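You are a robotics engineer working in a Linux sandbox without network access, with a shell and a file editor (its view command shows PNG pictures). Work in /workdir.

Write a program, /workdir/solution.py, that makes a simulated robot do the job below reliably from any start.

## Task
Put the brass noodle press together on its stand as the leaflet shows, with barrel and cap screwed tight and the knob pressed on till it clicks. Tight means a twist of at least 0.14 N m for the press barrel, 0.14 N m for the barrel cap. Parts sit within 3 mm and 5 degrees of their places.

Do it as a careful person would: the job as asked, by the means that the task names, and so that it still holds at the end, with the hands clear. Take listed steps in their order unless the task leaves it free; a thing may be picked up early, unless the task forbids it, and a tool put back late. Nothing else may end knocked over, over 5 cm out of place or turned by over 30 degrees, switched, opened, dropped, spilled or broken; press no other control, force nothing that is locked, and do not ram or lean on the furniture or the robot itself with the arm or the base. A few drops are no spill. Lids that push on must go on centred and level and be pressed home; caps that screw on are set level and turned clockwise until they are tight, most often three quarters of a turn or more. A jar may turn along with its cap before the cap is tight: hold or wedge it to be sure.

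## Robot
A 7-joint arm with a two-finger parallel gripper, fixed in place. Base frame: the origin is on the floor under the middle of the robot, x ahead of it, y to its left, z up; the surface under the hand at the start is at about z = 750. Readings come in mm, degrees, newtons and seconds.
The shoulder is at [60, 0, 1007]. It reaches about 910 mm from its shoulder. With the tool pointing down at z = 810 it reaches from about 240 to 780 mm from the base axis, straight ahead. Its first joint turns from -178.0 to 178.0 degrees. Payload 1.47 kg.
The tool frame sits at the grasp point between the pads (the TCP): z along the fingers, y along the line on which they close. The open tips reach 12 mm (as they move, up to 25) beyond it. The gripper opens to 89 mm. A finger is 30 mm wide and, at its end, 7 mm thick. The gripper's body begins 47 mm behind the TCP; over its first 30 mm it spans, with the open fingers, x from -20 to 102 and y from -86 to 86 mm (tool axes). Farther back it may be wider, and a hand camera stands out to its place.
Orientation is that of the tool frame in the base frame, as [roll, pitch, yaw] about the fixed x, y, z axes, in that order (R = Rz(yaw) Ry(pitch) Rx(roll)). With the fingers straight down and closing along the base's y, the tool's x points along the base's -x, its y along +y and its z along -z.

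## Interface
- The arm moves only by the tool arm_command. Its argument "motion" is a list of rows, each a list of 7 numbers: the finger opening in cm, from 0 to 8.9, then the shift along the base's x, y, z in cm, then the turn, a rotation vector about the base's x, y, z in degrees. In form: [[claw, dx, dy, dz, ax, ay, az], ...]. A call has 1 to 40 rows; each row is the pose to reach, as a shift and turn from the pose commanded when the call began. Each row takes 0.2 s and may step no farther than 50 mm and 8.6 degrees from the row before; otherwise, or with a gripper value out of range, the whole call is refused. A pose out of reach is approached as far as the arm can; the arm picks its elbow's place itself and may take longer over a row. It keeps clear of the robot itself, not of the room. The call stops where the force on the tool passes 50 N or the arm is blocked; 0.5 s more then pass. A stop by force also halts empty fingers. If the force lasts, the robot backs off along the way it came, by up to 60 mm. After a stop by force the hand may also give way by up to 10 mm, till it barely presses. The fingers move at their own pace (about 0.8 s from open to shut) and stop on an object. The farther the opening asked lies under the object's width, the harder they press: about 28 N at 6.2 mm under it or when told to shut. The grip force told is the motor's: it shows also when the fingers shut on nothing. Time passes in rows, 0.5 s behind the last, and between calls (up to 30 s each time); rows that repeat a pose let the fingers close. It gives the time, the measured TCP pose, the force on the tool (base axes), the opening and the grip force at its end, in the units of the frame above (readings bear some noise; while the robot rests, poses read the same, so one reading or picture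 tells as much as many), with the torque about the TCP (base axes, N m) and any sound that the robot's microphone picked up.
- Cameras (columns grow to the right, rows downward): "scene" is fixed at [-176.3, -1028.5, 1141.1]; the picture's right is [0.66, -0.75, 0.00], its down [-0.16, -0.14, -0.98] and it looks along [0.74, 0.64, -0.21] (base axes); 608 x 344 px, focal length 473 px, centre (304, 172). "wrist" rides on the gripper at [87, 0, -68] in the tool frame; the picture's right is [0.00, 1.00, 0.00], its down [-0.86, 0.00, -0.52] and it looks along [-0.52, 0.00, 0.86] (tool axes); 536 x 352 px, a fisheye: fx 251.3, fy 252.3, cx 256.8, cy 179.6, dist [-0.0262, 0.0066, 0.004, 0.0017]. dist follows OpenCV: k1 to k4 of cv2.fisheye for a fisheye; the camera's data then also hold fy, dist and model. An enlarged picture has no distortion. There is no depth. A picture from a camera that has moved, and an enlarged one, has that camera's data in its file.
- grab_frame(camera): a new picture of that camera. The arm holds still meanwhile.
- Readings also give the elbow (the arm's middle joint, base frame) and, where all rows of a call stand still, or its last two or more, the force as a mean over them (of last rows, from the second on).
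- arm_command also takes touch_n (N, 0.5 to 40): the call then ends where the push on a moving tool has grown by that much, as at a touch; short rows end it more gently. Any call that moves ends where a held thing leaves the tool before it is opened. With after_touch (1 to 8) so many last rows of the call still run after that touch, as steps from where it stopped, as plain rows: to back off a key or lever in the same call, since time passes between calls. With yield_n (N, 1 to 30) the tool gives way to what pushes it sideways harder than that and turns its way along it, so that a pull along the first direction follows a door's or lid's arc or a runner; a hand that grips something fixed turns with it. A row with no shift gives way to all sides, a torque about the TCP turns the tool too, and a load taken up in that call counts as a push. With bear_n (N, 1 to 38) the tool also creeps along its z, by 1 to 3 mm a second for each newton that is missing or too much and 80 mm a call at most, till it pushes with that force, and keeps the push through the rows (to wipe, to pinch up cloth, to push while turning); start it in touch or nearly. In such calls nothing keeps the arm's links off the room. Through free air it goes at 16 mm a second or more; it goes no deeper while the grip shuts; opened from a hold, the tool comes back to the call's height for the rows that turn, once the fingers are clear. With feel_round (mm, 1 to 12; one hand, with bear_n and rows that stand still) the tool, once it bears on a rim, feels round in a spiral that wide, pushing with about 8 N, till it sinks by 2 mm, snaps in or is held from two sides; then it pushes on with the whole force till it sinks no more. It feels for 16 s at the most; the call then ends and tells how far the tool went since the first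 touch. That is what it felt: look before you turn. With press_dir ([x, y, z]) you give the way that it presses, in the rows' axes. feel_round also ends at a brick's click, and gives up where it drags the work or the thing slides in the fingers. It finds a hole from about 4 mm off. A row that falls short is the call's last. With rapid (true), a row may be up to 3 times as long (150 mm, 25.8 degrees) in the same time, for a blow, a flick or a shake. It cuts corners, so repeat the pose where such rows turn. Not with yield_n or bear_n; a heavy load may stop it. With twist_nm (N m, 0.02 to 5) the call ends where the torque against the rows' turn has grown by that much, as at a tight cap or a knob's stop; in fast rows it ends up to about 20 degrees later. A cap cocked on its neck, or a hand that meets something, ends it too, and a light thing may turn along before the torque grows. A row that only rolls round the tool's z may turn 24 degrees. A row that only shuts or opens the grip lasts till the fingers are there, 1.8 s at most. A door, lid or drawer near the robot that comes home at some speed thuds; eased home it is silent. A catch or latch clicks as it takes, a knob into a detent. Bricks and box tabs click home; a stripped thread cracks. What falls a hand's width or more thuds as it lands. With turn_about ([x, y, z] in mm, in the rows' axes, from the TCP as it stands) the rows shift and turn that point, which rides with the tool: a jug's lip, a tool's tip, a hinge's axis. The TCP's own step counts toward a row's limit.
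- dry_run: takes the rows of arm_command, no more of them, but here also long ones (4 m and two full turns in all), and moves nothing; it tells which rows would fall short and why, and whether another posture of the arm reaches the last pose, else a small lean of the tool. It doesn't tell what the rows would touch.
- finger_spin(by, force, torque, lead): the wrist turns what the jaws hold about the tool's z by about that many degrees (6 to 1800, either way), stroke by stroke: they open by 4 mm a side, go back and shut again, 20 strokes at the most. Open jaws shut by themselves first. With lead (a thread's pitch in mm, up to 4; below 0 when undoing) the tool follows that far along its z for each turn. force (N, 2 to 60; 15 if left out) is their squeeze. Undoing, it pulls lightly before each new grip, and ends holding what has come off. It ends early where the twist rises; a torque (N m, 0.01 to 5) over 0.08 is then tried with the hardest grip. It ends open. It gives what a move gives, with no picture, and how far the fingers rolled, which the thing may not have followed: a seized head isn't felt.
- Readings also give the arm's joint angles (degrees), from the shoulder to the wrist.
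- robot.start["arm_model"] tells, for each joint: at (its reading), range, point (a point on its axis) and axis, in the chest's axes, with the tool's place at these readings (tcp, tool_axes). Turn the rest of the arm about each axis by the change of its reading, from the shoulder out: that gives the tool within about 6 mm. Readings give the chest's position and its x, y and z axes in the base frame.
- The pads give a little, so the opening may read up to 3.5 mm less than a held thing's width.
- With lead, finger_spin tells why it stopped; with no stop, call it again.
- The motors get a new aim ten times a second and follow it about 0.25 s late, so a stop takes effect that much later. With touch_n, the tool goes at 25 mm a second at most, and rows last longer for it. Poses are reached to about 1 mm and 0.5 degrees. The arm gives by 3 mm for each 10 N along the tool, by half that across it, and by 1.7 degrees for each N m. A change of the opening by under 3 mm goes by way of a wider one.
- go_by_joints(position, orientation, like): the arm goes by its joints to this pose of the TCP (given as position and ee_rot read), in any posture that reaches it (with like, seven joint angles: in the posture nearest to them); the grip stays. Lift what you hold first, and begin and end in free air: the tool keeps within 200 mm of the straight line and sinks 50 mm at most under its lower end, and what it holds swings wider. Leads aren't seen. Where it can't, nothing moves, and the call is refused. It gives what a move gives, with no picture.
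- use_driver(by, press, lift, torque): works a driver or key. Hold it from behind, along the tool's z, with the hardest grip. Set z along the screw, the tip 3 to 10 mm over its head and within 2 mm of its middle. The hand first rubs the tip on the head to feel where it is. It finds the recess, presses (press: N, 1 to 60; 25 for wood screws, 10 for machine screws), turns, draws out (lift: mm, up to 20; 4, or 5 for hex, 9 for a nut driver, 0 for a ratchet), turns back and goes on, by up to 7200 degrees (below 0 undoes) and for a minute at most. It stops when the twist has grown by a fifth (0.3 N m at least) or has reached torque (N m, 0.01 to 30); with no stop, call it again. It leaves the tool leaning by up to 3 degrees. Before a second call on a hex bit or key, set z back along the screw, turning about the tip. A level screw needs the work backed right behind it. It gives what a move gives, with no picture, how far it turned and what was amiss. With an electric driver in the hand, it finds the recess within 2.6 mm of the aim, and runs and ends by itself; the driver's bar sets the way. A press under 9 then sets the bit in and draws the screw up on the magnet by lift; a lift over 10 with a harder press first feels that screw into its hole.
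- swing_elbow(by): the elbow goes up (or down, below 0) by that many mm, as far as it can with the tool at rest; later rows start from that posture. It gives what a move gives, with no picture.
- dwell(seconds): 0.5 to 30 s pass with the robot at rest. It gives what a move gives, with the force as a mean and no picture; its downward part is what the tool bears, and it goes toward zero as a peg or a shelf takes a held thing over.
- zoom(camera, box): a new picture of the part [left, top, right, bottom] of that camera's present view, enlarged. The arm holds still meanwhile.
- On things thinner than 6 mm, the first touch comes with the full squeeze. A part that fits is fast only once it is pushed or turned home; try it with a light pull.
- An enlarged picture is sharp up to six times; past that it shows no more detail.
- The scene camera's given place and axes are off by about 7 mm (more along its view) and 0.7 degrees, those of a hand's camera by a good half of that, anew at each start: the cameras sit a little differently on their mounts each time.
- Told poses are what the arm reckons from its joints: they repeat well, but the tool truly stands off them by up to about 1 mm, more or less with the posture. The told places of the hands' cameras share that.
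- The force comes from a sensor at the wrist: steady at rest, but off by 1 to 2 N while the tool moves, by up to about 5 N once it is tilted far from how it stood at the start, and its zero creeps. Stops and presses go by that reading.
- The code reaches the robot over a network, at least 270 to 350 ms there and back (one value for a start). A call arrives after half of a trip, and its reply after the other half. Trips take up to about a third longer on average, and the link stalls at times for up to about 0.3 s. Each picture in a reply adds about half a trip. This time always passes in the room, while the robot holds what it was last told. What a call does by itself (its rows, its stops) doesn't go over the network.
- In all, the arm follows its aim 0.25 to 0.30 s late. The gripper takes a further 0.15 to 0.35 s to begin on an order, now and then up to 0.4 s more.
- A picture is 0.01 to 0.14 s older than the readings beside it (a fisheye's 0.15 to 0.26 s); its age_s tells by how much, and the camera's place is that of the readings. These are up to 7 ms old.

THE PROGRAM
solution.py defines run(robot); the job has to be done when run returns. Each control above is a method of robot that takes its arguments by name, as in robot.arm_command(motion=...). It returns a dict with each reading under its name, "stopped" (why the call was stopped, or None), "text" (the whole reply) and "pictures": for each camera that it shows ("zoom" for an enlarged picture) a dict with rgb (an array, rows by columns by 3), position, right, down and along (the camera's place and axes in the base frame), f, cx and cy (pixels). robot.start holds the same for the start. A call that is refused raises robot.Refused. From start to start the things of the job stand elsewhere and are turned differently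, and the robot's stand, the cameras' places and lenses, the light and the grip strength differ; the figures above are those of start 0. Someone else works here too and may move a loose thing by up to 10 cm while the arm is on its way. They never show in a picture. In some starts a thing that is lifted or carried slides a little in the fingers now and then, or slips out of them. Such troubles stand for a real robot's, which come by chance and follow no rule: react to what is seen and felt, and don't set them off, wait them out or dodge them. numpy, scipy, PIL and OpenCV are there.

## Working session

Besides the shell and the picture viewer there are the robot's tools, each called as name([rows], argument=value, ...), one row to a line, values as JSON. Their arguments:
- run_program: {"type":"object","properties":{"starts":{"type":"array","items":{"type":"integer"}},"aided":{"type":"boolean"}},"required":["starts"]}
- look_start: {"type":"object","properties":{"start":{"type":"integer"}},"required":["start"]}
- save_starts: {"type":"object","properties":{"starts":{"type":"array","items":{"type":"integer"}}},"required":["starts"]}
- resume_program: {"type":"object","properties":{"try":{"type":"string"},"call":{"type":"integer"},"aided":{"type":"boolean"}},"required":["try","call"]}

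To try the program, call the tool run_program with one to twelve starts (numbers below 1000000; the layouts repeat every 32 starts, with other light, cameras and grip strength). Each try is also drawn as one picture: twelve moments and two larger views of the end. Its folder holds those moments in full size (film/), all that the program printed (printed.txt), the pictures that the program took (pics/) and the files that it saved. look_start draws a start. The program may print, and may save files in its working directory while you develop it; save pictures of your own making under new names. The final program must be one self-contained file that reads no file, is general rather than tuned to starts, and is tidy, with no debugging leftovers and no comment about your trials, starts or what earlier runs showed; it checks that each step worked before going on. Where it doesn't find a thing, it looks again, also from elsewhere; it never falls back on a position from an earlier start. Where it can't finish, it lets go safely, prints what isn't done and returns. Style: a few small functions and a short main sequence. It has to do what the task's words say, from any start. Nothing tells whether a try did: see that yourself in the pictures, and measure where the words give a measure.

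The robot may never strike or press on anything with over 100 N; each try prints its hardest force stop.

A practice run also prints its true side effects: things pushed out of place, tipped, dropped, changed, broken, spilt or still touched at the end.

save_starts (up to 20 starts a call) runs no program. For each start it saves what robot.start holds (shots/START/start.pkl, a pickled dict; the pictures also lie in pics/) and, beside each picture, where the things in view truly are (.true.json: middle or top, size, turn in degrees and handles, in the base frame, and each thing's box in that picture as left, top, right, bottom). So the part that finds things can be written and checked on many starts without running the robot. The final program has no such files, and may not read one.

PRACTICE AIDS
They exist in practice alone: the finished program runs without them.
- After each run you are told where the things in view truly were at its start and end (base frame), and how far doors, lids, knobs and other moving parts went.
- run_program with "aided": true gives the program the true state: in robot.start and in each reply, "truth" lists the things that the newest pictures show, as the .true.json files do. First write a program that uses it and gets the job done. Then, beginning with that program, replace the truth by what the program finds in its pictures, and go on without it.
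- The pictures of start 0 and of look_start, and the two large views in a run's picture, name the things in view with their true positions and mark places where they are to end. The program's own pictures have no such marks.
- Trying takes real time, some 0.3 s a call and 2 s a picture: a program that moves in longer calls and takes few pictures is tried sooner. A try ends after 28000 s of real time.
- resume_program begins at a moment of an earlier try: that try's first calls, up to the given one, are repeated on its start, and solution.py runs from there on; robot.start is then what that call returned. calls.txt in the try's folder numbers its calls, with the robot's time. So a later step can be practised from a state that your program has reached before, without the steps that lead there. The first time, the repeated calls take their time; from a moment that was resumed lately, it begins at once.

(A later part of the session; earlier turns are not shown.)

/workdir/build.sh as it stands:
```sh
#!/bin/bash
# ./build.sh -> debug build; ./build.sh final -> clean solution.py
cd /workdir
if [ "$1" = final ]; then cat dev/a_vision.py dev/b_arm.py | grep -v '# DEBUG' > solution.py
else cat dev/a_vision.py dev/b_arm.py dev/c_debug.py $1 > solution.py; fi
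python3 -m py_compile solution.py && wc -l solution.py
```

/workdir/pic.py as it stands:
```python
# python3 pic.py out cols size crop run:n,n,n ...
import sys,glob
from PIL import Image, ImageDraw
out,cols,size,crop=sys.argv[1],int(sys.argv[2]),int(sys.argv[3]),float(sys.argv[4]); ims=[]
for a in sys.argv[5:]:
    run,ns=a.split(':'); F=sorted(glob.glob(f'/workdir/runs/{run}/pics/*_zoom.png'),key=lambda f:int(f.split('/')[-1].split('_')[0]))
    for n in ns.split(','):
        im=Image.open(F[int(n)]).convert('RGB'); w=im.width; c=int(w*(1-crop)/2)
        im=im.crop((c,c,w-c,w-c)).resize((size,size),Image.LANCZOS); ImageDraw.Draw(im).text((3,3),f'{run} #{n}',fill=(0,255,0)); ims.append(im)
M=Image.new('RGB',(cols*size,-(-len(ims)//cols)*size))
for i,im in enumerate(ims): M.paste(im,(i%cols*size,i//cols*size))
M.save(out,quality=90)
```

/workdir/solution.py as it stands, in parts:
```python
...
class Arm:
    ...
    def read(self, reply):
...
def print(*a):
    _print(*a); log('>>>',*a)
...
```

```bash
cd /workdir; cut -c1-200 runs/029_start131/log.txt; tail -22 runs/029_start131/trace.txt | cut -c1-170
```

```text
518 stand 0.50 [ 623.7 -333.7  750. ] tilt 0.0 to 76 [-0.49  0.38  2.36] [ 0.15  0.27 -0.33]
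518 survey die 0.46 [ 624.9 -333.5  810.2] tilt 6.4 to -134
518 survey barrel 0.50 [ 578.4 -219.8  755.3] tilt 8.9 to -91
518 survey plunger 0.53 [562.7  82.3 758.1] tilt 0.1 to -179
518 survey cap 0.55 [644.8 -38.1 758.5] tilt 3.6 to -65
518 survey knob 0.45 [571.9 -47.1 756.2] tilt 2.9 to 166
560 press 0.48 [ 623.5 -333.8  750. ] tilt 0.0 to 60 #14
560 locate die 0.43 [ 624.8 -333.9  809.6] tilt 2.5 to -163 #14
560 offset die [2.6 0.2 0.3] 5.1
560 grip die cost 75 bite 2.5 yaw 30 slant 0 rest 0
570 last look die 0.44 [ 625.7 -333.8  810.3] tilt 0.0 to 2 #17
579 press 0.57 [ 624.  -334.3  750. ] tilt 0.0 to 64 #18
579 hold die 0.59 [ 2.8 -0.  25.2] tilt 172.9 to 180 was [-0.2 -0.  25.6] 0.59 #19
579    taken [ 2.5 -0.  25.6] 7.1
585 insert die proud 2.5 True
602 press 0.48 [ 623.6 -333.6  750. ] tilt 0.0 to 58 #20
602 locate die 0.54 [ 623.5 -333.4  806.8] tilt 2.2 to 107 #20
602 offset die [ 0.1  0.4 -0.8] 0.5
602 result True
506.8 [618.9, -264.6, 964.9] [179.8, -0.3, 39.2] F [0.9, 1.0, 0.8] M [-0.15, 0.14, 0.0] o 88.8 0.0 J [-22, 30, -4, 77, 2, 73, -66] []
510.7 [590.8, -316.7, 964.6] [-179.7, 0.2, -31.1] F [0.9, 0.6, 0.4] M [-0.09, 0.15, 0.01] o 88.8 0.0 J [-19, 31, -16, 76, 9, 74, -5] []
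514.6 [557.4, -367.4, 965.0] [180.0, -0.1, -100.9] F [0.8, 0.5, 0.7] M [-0.08, 0.13, 0.0] o 88.8 0.1 J [-16, 33, -28, 76, 15, 75, 56] []
518.4 [592.9, -315.7, 964.3] [179.8, 0.0, -170.7] F [1.0, 0.6, 0.9] M [-0.08, 0.15, 0.0] o 88.8 0.0 J [-4, 36, -39, 75, 22, 77, 128] []
550.4 [576.6, -341.7, 964.4] [180.0, 0.1, -150.2] F [1.1, 0.6, 0.6] M [-0.09, 0.17, 0.0] o 88.8 0.2 J [-9, 35, -36, 76, 20, 76, 106] []
555.1 [592.1, -315.3, 965.2] [179.8, 0.0, -30.9] F [1.0, 0.6, 0.8] M [-0.1, 0.17, 0.0] o 88.8 0.1 J [-18, 31, -17, 76, 9, 74, -5] []
559.6 [609.0, -286.8, 964.8] [-179.9, 0.1, 89.6] F [1.1, 0.6, 0.9] M [-0.09, 0.17, 0.0] o 88.8 0.1 J [-30, 30, 3, 76, -2, 74, -116] []
565.3 [468.8, -240.4, 1099.8] [-180.0, -0.1, -0.3] F [0.9, 0.7, 0.4] M [-0.11, 0.15, 0.0] o 58.0 0.0 J [-23, 0, -7, 96, 0, 85, -30] []
566.9 [534.0, -279.2, 1099.8] [-179.8, 0.0, -0.2] F [1.1, 0.5, 0.8] M [-0.07, 0.16, 0.01] o 58.0 0.1 J [-30, 16, -1, 75, 0, 89, -30] []
570.5 [626.4, -332.9, 859.9] [180.0, -0.1, 0.3] F [1.1, 0.8, 0.5] M [-0.12, 0.17, 0.0] o 58.0 0.0 J [-30, 43, -1, 73, 1, 64, -31] []
573.2 [626.9, -334.2, 835.0] [179.6, 0.2, -0.2] F [0.9, 0.6, 0.8] M [-0.08, 0.15, 0.0] o 58.0 0.0 J [-29, 45, -2, 74, 1, 62, -31] []
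575.4 [626.9, -334.3, 835.9] [179.6, 0.2, -0.2] F [0.9, 0.7, 1.0] M [-0.09, 0.15, 0.01] o 44.0 27.2 J [-29, 45, -2, 74, 1, 62, -31] []
579.4 [624.4, -289.2, 883.3] [-179.8, 0.0, -90.4] F [0.9, 0.6, 0.1] M [-0.1, 0.14, 0.0] o 44.0 27.2 J [-14, 38, -18, 80, 12, 64, 56] []
583.0 [623.7, -335.1, 842.7] [179.9, 6.9, -90.7] F [0.7, 0.8, 0.4] M [-0.14, 0.11, 0.02] o 44.0 26.9 J [-23, 49, -15, 67, 18, 71, 50] []
584.8 [624.2, -335.6, 835.2] [179.9, 6.9, -90.8] F [0.4, 0.8, 1.4] M [-0.14, 0.14, 0.01] o 44.0 27.7 J [-24, 49, -15, 67, 18, 70, 50] ["stopped in row 5: the force on the
586.5 [624.1, -334.3, 835.4] [179.9, 6.9, -90.8] F [1.0, 0.6, 1.2] M [-0.11, 0.15, 0.02] o 58.0 0.0 J [-23, 49, -15, 67, 18, 70, 50] []
587.7 [624.1, -335.8, 849.4] [179.9, 6.9, -90.8] F [0.7, 0.8, 1.0] M [-0.15, 0.12, 0.01] o 58.0 0.0 J [-24, 48, -15, 66, 18, 72, 50] []
592.1 [575.1, -345.0, 964.3] [179.9, 0.3, -150.4] F [1.0, 0.8, 0.9] M [-0.12, 0.15, 0.0] o 88.8 0.2 J [-12, 34, -31, 76, 17, 75, 107] []
596.8 [591.8, -315.2, 963.1] [-179.8, -0.1, -31.1] F [0.6, 0.5, 1.0] M [-0.09, 0.09, 0.0] o 88.8 0.1 J [-23, 30, -11, 77, 6, 73, -3] []
601.5 [609.1, -287.7, 965.9] [179.9, -0.1, 89.5] F [0.8, 0.8, 0.8] M [-0.13, 0.12, 0.0] o 88.8 0.1 J [-34, 31, 9, 76, -4, 74, -115] []
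604.1 [609.2, -287.7, 966.2] [179.9, -0.1, 89.4] F [0.9, 0.6, 1.0] M [-0.1, 0.13, 0.0] o 88.8 0.1 J [-34, 30, 9, 76, -4, 74, -114] []
605.1 [608.7, -287.4, 976.1] [179.9, 0.0, 89.4] F [1.0, 0.6, 0.7] M [-0.08, 0.15, 0.01] o 88.8 0.0 J [-34, 30, 9, 74, -4, 75, -115] []
```

```bash
cd /workdir && ./build.sh final && awk 'length>120{print FILENAME": "FNR": "length}' solution.py; grep -n -i "debug\|log(\"\|trace(\|keep(\|open(\|pickle\|truth\|start [0-9]\|trial\|run [0-9]" solution.py; python3 - <<'E'
import ast,re,collections
s=open('solution.py').read(); t=ast.parse(s)
names=collections.Counter(re.findall(r'[A-Za-z_]\w*',s))
for n in ast.walk(t):
    if isinstance(n,(ast.FunctionDef,ast.ClassDef)) and names[n.name]<2: print('unused def',n.name)
    if isinstance(n,ast.Name) and isinstance(n.ctx,ast.Store) and names[n.id]<2: print('unused',n.id)
    if isinstance(n,ast.Attribute) and isinstance(n.ctx,ast.Store) and names[n.attr]<2: print('unused attr',n.attr)
    if isinstance(n,(ast.Import,ast.ImportFrom)):
        for a in n.names:
            if names[a.asname or a.name]<2: print('unused import',a.name)
    if isinstance(n,ast.FunctionDef):
        st={x.id for x in ast.walk(n) if isinstance(x,ast.Name) and isinstance(x.ctx,ast.Store)}|{a.arg for a in n.args.args}
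        ld={x.id for x in ast.walk(n) if isinstance(x,ast.Name) and isinstance(x.ctx,ast.Load)}
        if st-ld-{'_','self'}: print(n.name,'locals unused',st-ld)
L=sorted(((n.end_lineno-n.lineno+1,n.name) for n in ast.walk(t) if isinstance(n,ast.FunctionDef)),reverse=True)
print(len(L),L[:8])
E
grep -n "#" solution.py | cut -c1-150
```

```text
1184 solution.py
unused def run
121 [(24, 'fit'), (23, 'plan_grip'), (23, '__init__'), (21, 'edges'), (20, 'locate'), (20, 'install'), (20, 'guesses'), (18, 'pick')]
21:OPEN = 89.0                                     # the gripper's widest opening
22:PLAY = 13.0                                     # how much wider than a part the fingers open
23:CLEARANCE = 12.0                                # how far the hand and its load pass over things
24:PRESS_REACH = 660.0                             # the stand's greatest distance from the shoulder
26:TWIST = 0.22                                    # N m; tight is 0.14 or more
27:SURE = 0.25                                     # a fit with this score is believed
28:FAINT = 0.15                                    # one with this score counts only as a hint
29:TRIES = 10                                      # for each part
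30:SCANS = ((490, (15, -12, -38)), (520, (20, -8, -35)), (460, (38, 10, -18, -46)))    # radius and bearings
32:CAMERA = np.array([86.5, 0.0, -68.0])           # in the tool frame
48:# ---------------------------------------------------------------- geometry
189:HOLE_RINGS = (0, 5.5, 11, 16)                   # the radii on which the die's holes lie
190:STEEL_ROD = range(55, 75)                       # heights on the plunger that show in the barrel's mouth
221:# ---------------------------------------------------------------- seeing
457:# ---------------------------------------------------------------- moving
702:# ---------------------------------------------------------------- finding things
830:# ---------------------------------------------------------------- choosing grips and places
967:# ---------------------------------------------------------------- handling
1144:        if part is DIE and bench.on_press(part):        # it is caught on the rim, which the fingers must clear
```

run_program(starts=[16,17,18,19,20,21,22,23,24,25,26,27])

```text
start 16: the program ran to its end; ended at 841 s after 267 calls; force stops 0; side effects: none; picture: runs/030_start16/film.png
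truly, at the start (base frame, mm): press stand middle [669.0, -286.0, 780.0], turned 75.0 degrees; noodle die middle [584.0, -33.0, 769.0], turned -89.0 degrees; plunger middle [583.0, 99.0, 817.0], turned -154.0 degrees; press barrel middle [715.0, -73.0, 805.0], turned 62.0 degrees; barrel cap middle [596.0, 240.0, 767.0], turned 89.0 degrees; wooden knob middle [686.0, 190.0, 775.0], turned -173.0 degrees; press board middle [637.0, 68.0, 758.0], turned -89.0 degrees
truly, at the end (base frame, mm): press stand middle [650.0, -281.0, 780.0], turned 75.0 degrees; plunger middle [651.0, -282.0, 872.0], turned 165.0 degrees; press barrel middle [650.0, -281.0, 845.0], turned 125.0 degrees; barrel cap middle [650.0, -281.0, 892.0], turned 17.0 degrees; wooden knob middle [651.0, -282.0, 935.0], turned 87.0 degrees; leaflet middle [916.0, -456.0, 883.0], turned -94.0 degrees; tumbler middle [830.0, -55.0, 796.0], turned -90.0 degrees
The press is put together.

start 17: the program ran to its end; ended at 1275 s after 448 calls; force stops 0; side effects: none; picture: runs/030_start17/film.png
truly, at the start (base frame, mm): press stand middle [552.0, -290.0, 780.0], turned 86.0 degrees; noodle die middle [482.0, -57.0, 769.0], turned -91.0 degrees; plunger middle [558.0, 16.0, 817.0], turned 75.0 degrees; press barrel middle [578.0, -70.0, 805.0], turned -176.0 degrees; barrel cap middle [468.0, 97.0, 769.0], turned -114.0 degrees; wooden knob middle [599.0, 118.0, 775.0], turned 96.0 degrees; press board middle [539.0, 42.0, 758.0], turned -91.0 degrees
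truly, at the end (base frame, mm): press stand middle [552.0, -289.0, 780.0], turned 84.0 degrees; press barrel middle [552.0, -289.0, 845.0], turned 166.0 degrees; barrel cap middle [552.0, -289.0, 892.0], turned -160.0 degrees; wooden knob middle [552.0, -290.0, 935.0], turned 125.0 degrees; leaflet middle [835.0, -453.0, 883.0], turned -84.0 degrees; tumbler middle [730.0, -55.0, 796.0], turned -90.0 degrees
Setback: the knob is not where it was.
Setback: the knob slipped out of the fingers.
Setback: the knob slipped out of the fingers.
The press is put together.

start 18: the program ran to its end; ended at 1038 s after 350 calls; force stops 0; side effects: none; picture: runs/030_start18/film.png
truly, at the start (base frame, mm): press stand middle [619.0, -447.0, 780.0], turned -112.0 degrees; noodle die middle [480.0, -192.0, 769.0], turned -93.0 degrees; plunger middle [621.0, -329.0, 769.0], turned 8.0 degrees; press barrel middle [457.0, -280.0, 802.0], turned 11.0 degrees; barrel cap middle [544.0, -273.0, 766.0], turned -109.0 degrees; wooden knob middle [588.0, -8.0, 775.0], turned -175.0 degrees; press board middle [539.0, -94.0, 758.0], turned -93.0 degrees
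truly, at the end (base frame, mm): press stand middle [570.0, -413.0, 780.0], turned -117.0 degrees; plunger middle [571.0, -413.0, 872.0], turned -116.0 degrees; press barrel middle [570.0, -413.0, 845.0], turned 1.0 degrees; barrel cap middle [570.0, -413.0, 892.0], turned -88.0 degrees; wooden knob middle [571.0, -413.0, 935.0], turned 164.0 degrees; tumbler middle [730.0, -205.0, 796.0], turned -90.0 degrees; press board middle [532.0, -86.0, 758.0], turned -90.0 degrees; leaflet middle [870.0, -603.0, 883.0], turned -88.0 degrees
Setback: the plunger is not where it was.
The press is put together.

start 19: the program ran to its end; ended at 807 s after 256 calls; force stops 0; side effects: none; picture: runs/030_start19/film.png
truly, at the start (base frame, mm): press stand middle [504.0, -435.0, 780.0], turned -176.0 degrees; noodle die middle [448.0, -209.0, 769.0], turned -89.0 degrees; plunger middle [433.0, 134.0, 809.0], turned 124.0 degrees; press barrel middle [523.0, -182.0, 805.0], turned 107.0 degrees; barrel cap middle [406.0, -47.0, 769.0], turned -31.0 degrees; wooden knob middle [451.0, -342.0, 767.0], turned -134.0 degrees; press board middle [501.0, -108.0, 758.0], turned -89.0 degrees; teaspoon middle [645.0, -70.0, 757.0], turned -84.0 degrees
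truly, at the end (base frame, mm): press stand middle [504.0, -435.0, 780.0], turned -176.0 degrees; plunger middle [504.0, -435.0, 872.0], turned 65.0 degrees; press barrel middle [504.0, -435.0, 845.0], turned 78.0 degrees; barrel cap middle [504.0, -435.0, 892.0], turned -105.0 degrees; wooden knob middle [504.0, -435.0, 935.0], turned 88.0 degrees; tumbler middle [680.0, -205.0, 796.0], turned -90.0 degrees; leaflet middle [801.0, -613.0, 883.0], turned -86.0 degrees; bread crumb middle [760.0, -350.0, 752.0], turned -90.0 degrees
The press is put together.

start 20: the program ran to its end; ended at 941 s after 288 calls; force stops 0; side effects: none; picture: runs/030_start20/film.png
truly, at the start (base frame, mm): press stand middle [569.0, -239.0, 780.0], turned 149.0 degrees; noodle die middle [553.0, -40.0, 769.0], turned -90.0 degrees; plunger middle [712.0, -188.0, 763.0], turned 150.0 degrees; press barrel middle [473.0, -61.0, 803.0], turned -85.0 degrees; barrel cap middle [622.0, 234.0, 767.0], turned 147.0 degrees; wooden knob middle [519.0, 82.0, 775.0], turned 9.0 degrees; press board middle [608.0, 60.0, 758.0], turned -90.0 degrees; teaspoon middle [745.0, 80.0, 757.0], turned -84.0 degrees
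truly, at the end (base frame, mm): press stand middle [571.0, -249.0, 780.0], turned 150.0 degrees; plunger middle [571.0, -250.0, 872.0], turned -63.0 degrees; press barrel middle [571.0, -249.0, 845.0], turned -169.0 degrees; barrel cap middle [571.0, -249.0, 892.0], turned 123.0 degrees; wooden knob middle [571.0, -250.0, 935.0], turned -31.0 degrees; tumbler middle [780.0, -55.0, 796.0], turned -90.0 degrees; leaflet middle [891.0, -450.0, 883.0], turned -89.0 degrees; press board middle [607.0, 62.0, 758.0], turned -90.0 degrees
Setback: the plunger is not where it was.
The press is put together.

start 21: the program ran to its end; ended at 1032 s after 329 calls; force stops 0; side effects: none; picture: runs/030_start21/film.png
truly, at the start (base frame, mm): press stand middle [653.0, -355.0, 780.0], turned 122.0 degrees; noodle die middle [584.0, 4.0, 769.0], turned -94.0 degrees; plunger middle [673.0, 51.0, 817.0], turned -27.0 degrees; press barrel middle [567.0, 195.0, 805.0], turned 165.0 degrees; barrel cap middle [685.0, 276.0, 766.0], turned 134.0 degrees; wooden knob middle [584.0, 95.0, 775.0], turned -104.0 degrees; press board middle [645.0, 101.0, 758.0], turned -94.0 degrees
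truly, at the end (base frame, mm): press stand middle [623.0, -330.0, 780.0], turned 122.0 degrees; plunger middle [623.0, -331.0, 872.0], turned -57.0 degrees; press barrel middle [623.0, -330.0, 845.0], turned 122.0 degrees; barrel cap middle [623.0, -330.0, 892.0], turned 88.0 degrees; wooden knob middle [623.0, -331.0, 935.0], turned -148.0 degrees; leaflet middle [946.0, -453.0, 883.0], turned -83.0 degrees
Setback: the cap slipped out of the fingers.
The press is put together.

start 22: the program ran to its end; ended at 724 s after 216 calls; force stops 0; side effects: none; picture: runs/030_start22/film.png
truly, at the start (base frame, mm): press stand middle [501.0, -268.0, 780.0], turned -88.0 degrees; noodle die middle [503.0, -40.0, 769.0], turned -90.0 degrees; plunger middle [642.0, -171.0, 809.0], turned 24.0 degrees; press barrel middle [466.0, 176.0, 805.0], turned -178.0 degrees; barrel cap middle [460.0, 58.0, 769.0], turned 38.0 degrees; wooden knob middle [542.0, 200.0, 775.0], turned 76.0 degrees
truly, at the end (base frame, mm): press stand middle [501.0, -268.0, 780.0], turned -90.0 degrees; plunger middle [502.0, -268.0, 872.0], turned 8.0 degrees; press barrel middle [501.0, -268.0, 845.0], turned 119.0 degrees; barrel cap middle [501.0, -268.0, 892.0], turned -7.0 degrees; wooden knob middle [502.0, -268.0, 935.0], turned 14.0 degrees; tumbler middle [730.0, -55.0, 796.0], turned -90.0 degrees; leaflet middle [850.0, -457.0, 883.0], turned -94.0 degrees
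The press is put together.

start 23: the program ran to its end; ended at 706 s after 215 calls; force stops 0; side effects: none; picture: runs/030_start23/film.png
truly, at the start (base frame, mm): press stand middle [580.0, -357.0, 780.0], turned 95.0 degrees; noodle die middle [503.0, -90.0, 769.0], turned -90.0 degrees; plunger middle [421.0, 31.0, 809.0], turned 171.0 degrees; press barrel middle [630.0, -119.0, 805.0], turned -70.0 degrees; barrel cap middle [469.0, -233.0, 761.0], turned -176.0 degrees; wooden knob middle [594.0, -27.0, 775.0], turned 86.0 degrees; press board middle [558.0, 10.0, 758.0], turned -90.0 degrees; tumbler middle [730.0, -105.0, 796.0], turned -90.0 degrees
truly, at the end (base frame, mm): press stand middle [580.0, -356.0, 780.0], turned 93.0 degrees; plunger middle [581.0, -357.0, 872.0], turned 152.0 degrees; press barrel middle [580.0, -356.0, 845.0], turned -17.0 degrees; barrel cap middle [580.0, -356.0, 892.0], turned -180.0 degrees; wooden knob middle [581.0, -357.0, 935.0], turned 67.0 degrees; leaflet middle [883.0, -509.0, 883.0], turned -90.0 degrees; tumbler middle [730.0, -105.0, 796.0], turned -90.0 degrees
The press is put together.

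start 24: the program ran to its end; ended at 1103 s after 365 calls; force stops 0; side effects: none; picture: runs/030_start24/film.png
truly, at the start (base frame, mm): press stand middle [586.0, -368.0, 780.0], turned -5.0 degrees; noodle die middle [503.0, -140.0, 769.0], turned -90.0 degrees; plunger middle [604.0, 26.0, 817.0], turned -42.0 degrees; press barrel middle [593.0, -188.0, 805.0], turned -22.0 degrees; barrel cap middle [440.0, 26.0, 769.0], turned -34.0 degrees; wooden knob middle [521.0, 118.0, 775.0], turned 95.0 degrees; press board middle [558.0, -40.0, 758.0], turned -90.0 degrees; tumbler middle [730.0, -155.0, 796.0], turned -90.0 degrees
truly, at the end (base frame, mm): press stand middle [587.0, -367.0, 780.0], turned -6.0 degrees; plunger middle [587.0, -368.0, 872.0], turned -78.0 degrees; press barrel middle [587.0, -367.0, 845.0], turned -42.0 degrees; barrel cap middle [587.0, -367.0, 892.0], turned -66.0 degrees; wooden knob middle [587.0, -368.0, 935.0], turned 60.0 degrees; tumbler middle [730.0, -155.0, 796.0], turned -90.0 degrees; leaflet middle [874.0, -559.0, 883.0], turned -92.0 degrees; press board middle [558.0, -40.0, 758.0], turned -90.0 degrees; mug middle [865.0, -175.0, 797.0], turned 110.0 degrees
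Setback: the die slipped out of the fingers.
Setback: the fingers did not close on the die.
Setback: the fingers did not close on the die.
The press is put together.

start 25: the program ran to its end; ended at 695 s after 213 calls; force stops 0; side effects: none; picture: runs/030_start25/film.png
truly, at the start (base frame, mm): press stand middle [626.0, -327.0, 780.0], turned 86.0 degrees; noodle die middle [495.0, -122.0, 769.0], turned -91.0 degrees; plunger middle [628.0, 22.0, 817.0], turned -177.0 degrees; press barrel middle [621.0, -70.0, 805.0], turned 87.0 degrees; barrel cap middle [469.0, 58.0, 769.0], turned -128.0 degrees; wooden knob middle [480.0, -228.0, 767.0], turned -26.0 degrees; press board middle [553.0, -23.0, 758.0], turned -91.0 degrees; teaspoon middle [695.0, -20.0, 757.0], turned -84.0 degrees
truly, at the end (base frame, mm): press stand middle [627.0, -327.0, 780.0], turned 85.0 degrees; plunger middle [627.0, -328.0, 872.0], turned -42.0 degrees; press barrel middle [627.0, -327.0, 845.0], turned 131.0 degrees; barrel cap middle [627.0, -327.0, 892.0], turned -170.0 degrees; wooden knob middle [627.0, -328.0, 935.0], turned -26.0 degrees; tumbler middle [730.0, -155.0, 796.0], turned -90.0 degrees; bread crumb middle [798.0, -303.0, 752.0], turned 60.0 degrees; bread crumb middle [810.0, -300.0, 752.0], turned -90.0 degrees; bread crumb middle [814.0, -313.0, 752.0], turned -40.0 degrees; bread crumb middle [817.0, -289.0, 752.0], turned 10.0 degrees; leaflet middle [847.0, -554.0, 883.0], turned -85.0 degrees; mug middle [865.0, -175.0, 797.0], turned 110.0 degrees; teaspoon middle [695.0, -20.0, 757.0], turned -84.0 degrees; press board middle [553.0, -23.0, 758.0], turned -91.0 degrees
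The press is put together.

start 26: the program ran to its end; ended at 944 s after 308 calls; force stops 0; side effects: none; picture: runs/030_start26/film.png
truly, at the start (base frame, mm): press stand middle [569.0, -222.0, 780.0], turned -154.0 degrees; noodle die middle [553.0, 10.0, 769.0], turned -90.0 degrees; plunger middle [505.0, 226.0, 817.0], turned 48.0 degrees; press barrel middle [665.0, -40.0, 805.0], turned -103.0 degrees; barrel cap middle [625.0, 138.0, 769.0], turned 16.0 degrees; wooden knob middle [653.0, 343.0, 767.0], turned -24.0 degrees; press board middle [608.0, 110.0, 758.0], turned -90.0 degrees; tumbler middle [780.0, -5.0, 796.0], turned -90.0 degrees
truly, at the end (base frame, mm): press stand middle [569.0, -221.0, 780.0], turned -156.0 degrees; plunger middle [569.0, -222.0, 872.0], turned 39.0 degrees; press barrel middle [569.0, -221.0, 845.0], turned -143.0 degrees; barrel cap middle [569.0, -221.0, 892.0], turned 63.0 degrees; wooden knob middle [569.0, -222.0, 935.0], turned 38.0 degrees; tumbler middle [780.0, -5.0, 796.0], turned -90.0 degrees; leaflet middle [895.0, -413.0, 883.0], turned -95.0 degrees
Setback: the cap is not where it was.
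The press is put together.

start 27: the program ran to its end; ended at 868 s after 281 calls; force stops 0; side effects: none; picture: runs/030_start27/film.png
truly, at the start (base frame, mm): press stand middle [564.0, -252.0, 780.0], turned -134.0 degrees; noodle die middle [446.0, -37.0, 769.0], turned -86.0 degrees; plunger middle [402.0, -196.0, 763.0], turned 149.0 degrees; press barrel middle [572.0, -69.0, 805.0], turned -144.0 degrees; barrel cap middle [430.0, 115.0, 769.0], turned 92.0 degrees; wooden knob middle [507.0, 217.0, 775.0], turned -50.0 degrees; press board middle [494.0, 67.0, 758.0], turned -86.0 degrees; teaspoon middle [645.0, 80.0, 757.0], turned -84.0 degrees
truly, at the end (base frame, mm): press stand middle [564.0, -251.0, 780.0], turned -136.0 degrees; plunger middle [564.0, -252.0, 872.0], turned 52.0 degrees; press barrel middle [564.0, -251.0, 845.0], turned -97.0 degrees; barrel cap middle [564.0, -251.0, 892.0], turned 71.0 degrees; wooden knob middle [564.0, -252.0, 935.0], turned -76.0 degrees; leaflet middle [790.0, -450.0, 883.0], turned -91.0 degrees; tumbler middle [680.0, -55.0, 796.0], turned -90.0 degrees; mug middle [815.0, -75.0, 797.0], turned 110.0 degrees
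Setback: the cap is not where it was.
The press is put together.
```

```bash
cd /workdir && cp solution.py solution_030.py && cp -r dev dev_030; ls runs/030_start18 runs/030_start18/film; ls runs/030_start18/pics | wc -l; grep -c zoom runs/030_start18/calls.txt runs/030_start20/calls.txt
```

```text
runs/030_start18:
calls.txt
film
film.png
pics
printed.txt
solution.py

runs/030_start18/film:
00_0s.png
01_26s.png
02_59s.png
03_116s.png
04_151s.png
05_197s.png
06_290s.png
07_366s.png
08_514s.png
09_648s.png
10_870s.png
11_1038s.png
226
runs/030_start18/calls.txt:111
runs/030_start20/calls.txt:90
```

View /workdir/runs/030_start18/film.png

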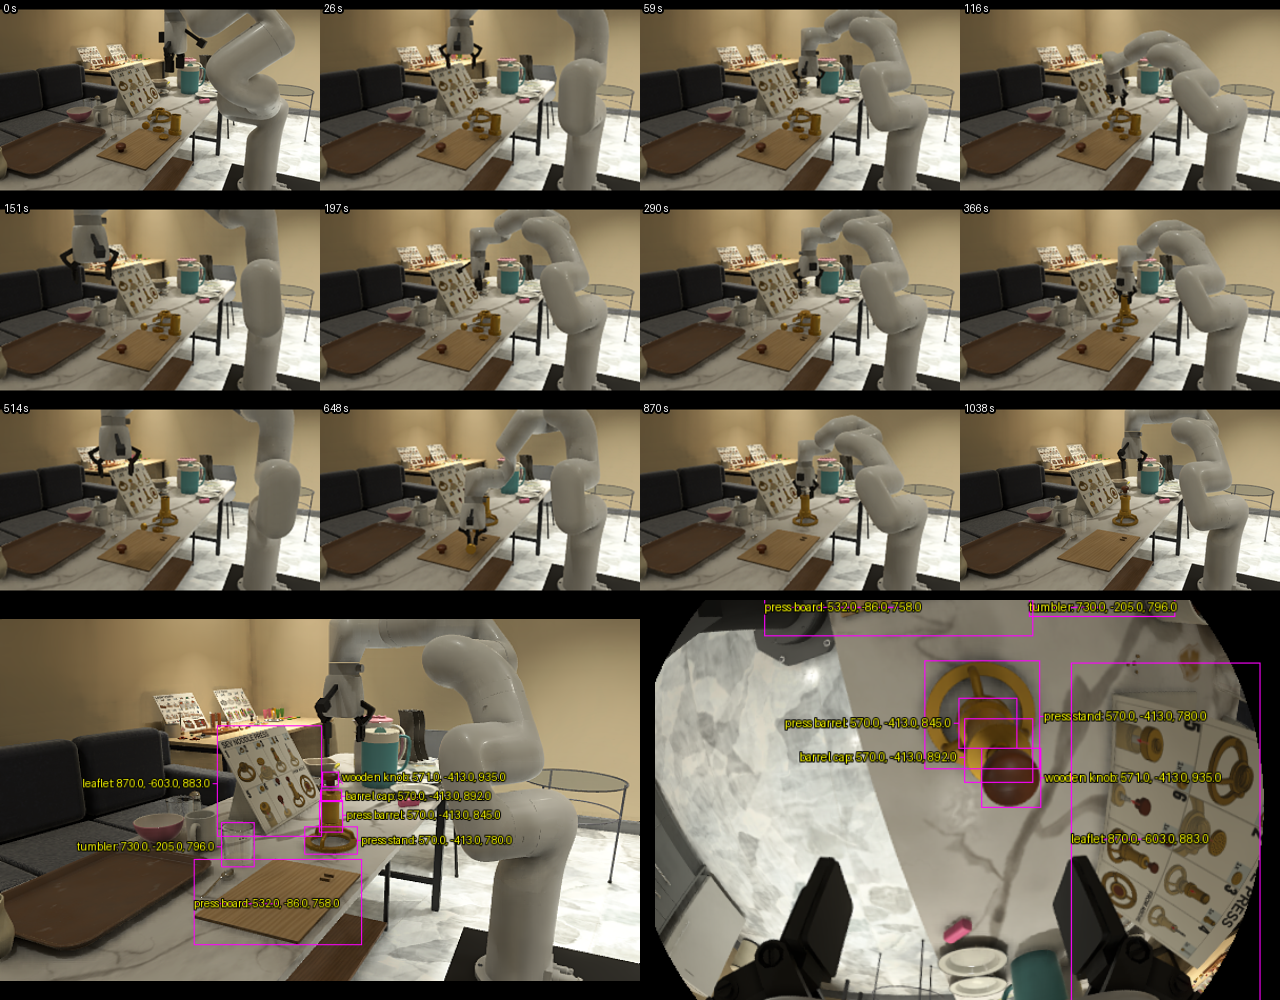

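View /workdir/runs/030_start20/film.png

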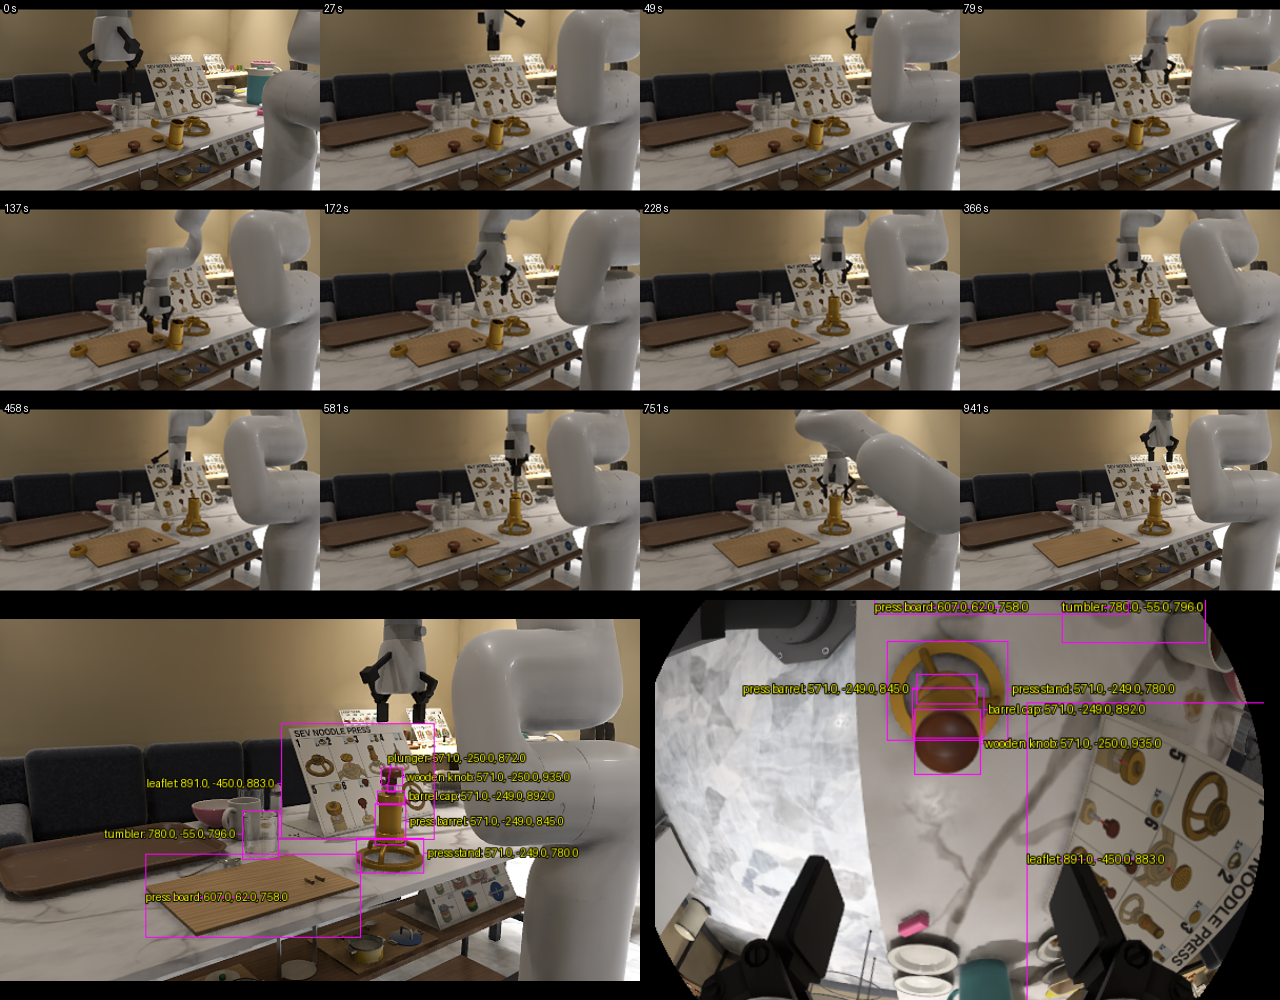

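View /workdir/runs/030_start17/film.png

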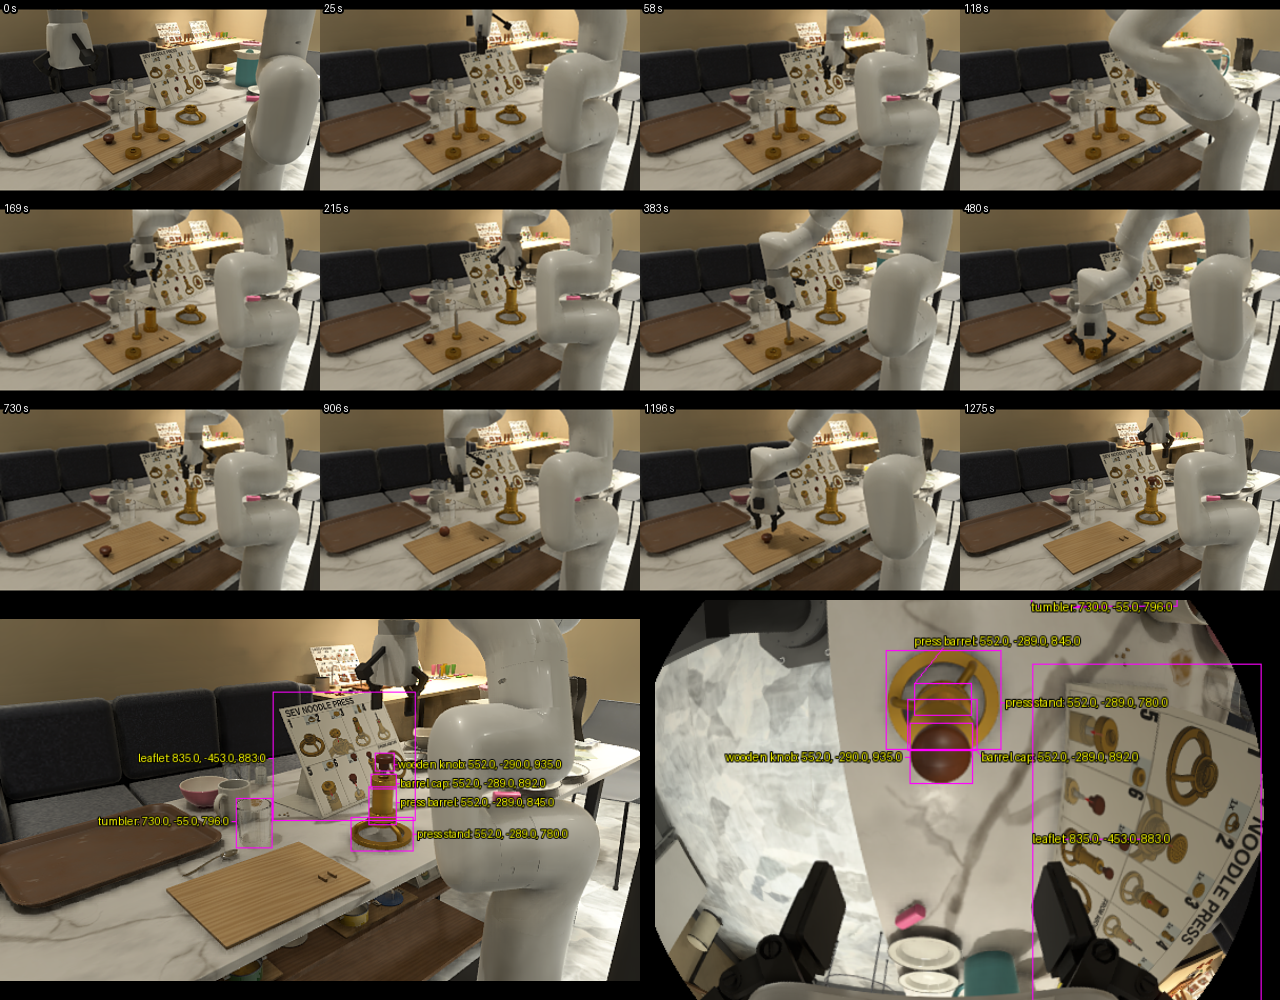

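```bash
cd /workdir && for s in 20 18; do echo start $s; grep zoom runs/030_start$s/calls.txt | awk '{printf "%d:%s(%s) ", NR-1, $2, $1}'; echo; done
```

```text
start 20
0:9.8(6) 1:15.4(8) 2:20.6(10) 3:27.1(14) 4:32.4(16) 5:37.6(18) 6:44.2(22) 7:49.7(24) 8:54.8(26) 9:63.2(30) 10:67.3(32) 11:71.5(34) 12:75.6(36) 13:79.4(38) 14:113.7(40) 15:118.5(42) 16:123.1(44) 17:137.4(49) 18:146.7(53) 19:147.4(54) 20:158.8(60) 21:163.7(62) 22:168.6(64) 23:172.9(66) 24:177.6(68) 25:182.6(70) 26:197.4(75) 27:210.9(80) 28:211.7(81) 29:223.6(87) 30:228.2(89) 31:233.1(91) 32:348.1(100) 33:352.8(102) 34:357.7(104) 35:362.1(106) 36:366.9(108) 37:371.9(110) 38:384.6(114) 39:400.3(121) 40:405.6(123) 41:410.7(125) 42:418.1(129) 43:423.3(131) 44:428.5(133) 45:436.6(137) 46:441.8(139) 47:447.1(141) 48:454.6(145) 49:458.5(147) 50:462.7(149) 51:466.9(151) 52:471.0(153) 53:493.2(155) 54:498.1(157) 55:503.0(159) 56:517.5(164) 57:546.8(175) 58:551.7(177) 59:556.6(179) 60:566.8(183) 61:577.9(187) 62:578.6(188) 63:595.0(195) 64:600.0(197) 65:604.8(199) 66:612.8(202) 67:617.7(204) 68:622.4(206) 69:635.1(210) 70:648.0(215) 71:648.7(216) 72:662.0(222) 73:666.9(224) 74:671.6(226) 75:822.5(237) 76:827.3(239) 77:832.2(241) 78:838.5(243) 79:843.5(245) 80:848.4(247) 81:859.5(251) 82:872.3(256) 83:873.0(257) 84:884.7(263) 85:889.6(265) 86:894.5(267) 87:928.0(282) 88:932.7(284) 89:937.4(286) 
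start 18
0:10.5(6) 1:15.4(8) 2:20.3(10) 3:26.5(14) 4:31.3(16) 5:36.2(18) 6:42.5(22) 7:47.4(24) 8:52.4(26) 9:59.3(30) 10:63.1(32) 11:67.0(34) 12:70.7(36) 13:74.6(38) 14:116.3(42) 15:141.3(53) 16:146.4(55) 17:151.4(57) 18:158.3(61) 19:163.5(63) 20:168.6(65) 21:176.1(69) 22:181.2(71) 23:186.1(73) 24:193.6(77) 25:197.5(79) 26:201.4(81) 27:205.1(83) 28:208.8(85) 29:241.8(87) 30:246.5(89) 31:251.3(91) 32:263.0(95) 33:274.0(100) 34:274.7(101) 35:285.2(107) 36:289.9(109) 37:294.6(111) 38:298.9(113) 39:303.6(115) 40:308.2(117) 41:318.9(121) 42:330.1(125) 43:330.8(126) 44:342.0(132) 45:347.0(134) 46:351.7(136) 47:463.6(145) 48:468.2(147) 49:472.8(149) 50:477.4(151) 51:481.8(153) 52:486.6(155) 53:501.2(162) 54:506.3(164) 55:511.3(166) 56:517.4(170) 57:522.5(172) 58:527.4(174) 59:533.7(178) 60:538.8(180) 61:543.9(182) 62:550.2(186) 63:555.3(188) 64:560.2(190) 65:568.4(194) 66:572.3(196) 67:576.0(198) 68:579.7(200) 69:583.4(202) 70:613.3(204) 71:617.8(206) 72:622.4(208) 73:638.1(213) 74:657.3(221) 75:662.0(223) 76:666.5(225) 77:679.6(230) 78:699.8(238) 79:704.3(240) 80:708.8(242) 81:723.2(247) 82:735.3(252) 83:736.0(253) 84:751.4(260) 85:756.1(262) 86:760.8(264) 87:765.0(266) 88:769.5(268) 89:774.1(270) 90:785.0(274) 91:793.8(278) 92:794.6(279) 93:806.9(285) 94:811.4(287) 95:816.2(289) 96:923.3(298) 97:927.8(300) 98:932.3(302) 99:938.2(304) 100:942.7(306) 101:947.3(308) 102:957.7(312) 103:968.0(316) 104:968.7(317) 105:983.2(325) 106:988.1(327) 107:992.6(329) 108:1024.6(344) 109:1029.4(346) 110:1034.1(348) 
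```

```bash
cd /workdir && python3 pic.py /tmp/m.png 4 400 1 030_start20:7,36,38,46,54,56,61,64 030_start18:19,51,57,71,73,75,77,88
```

```text
(no output)
```

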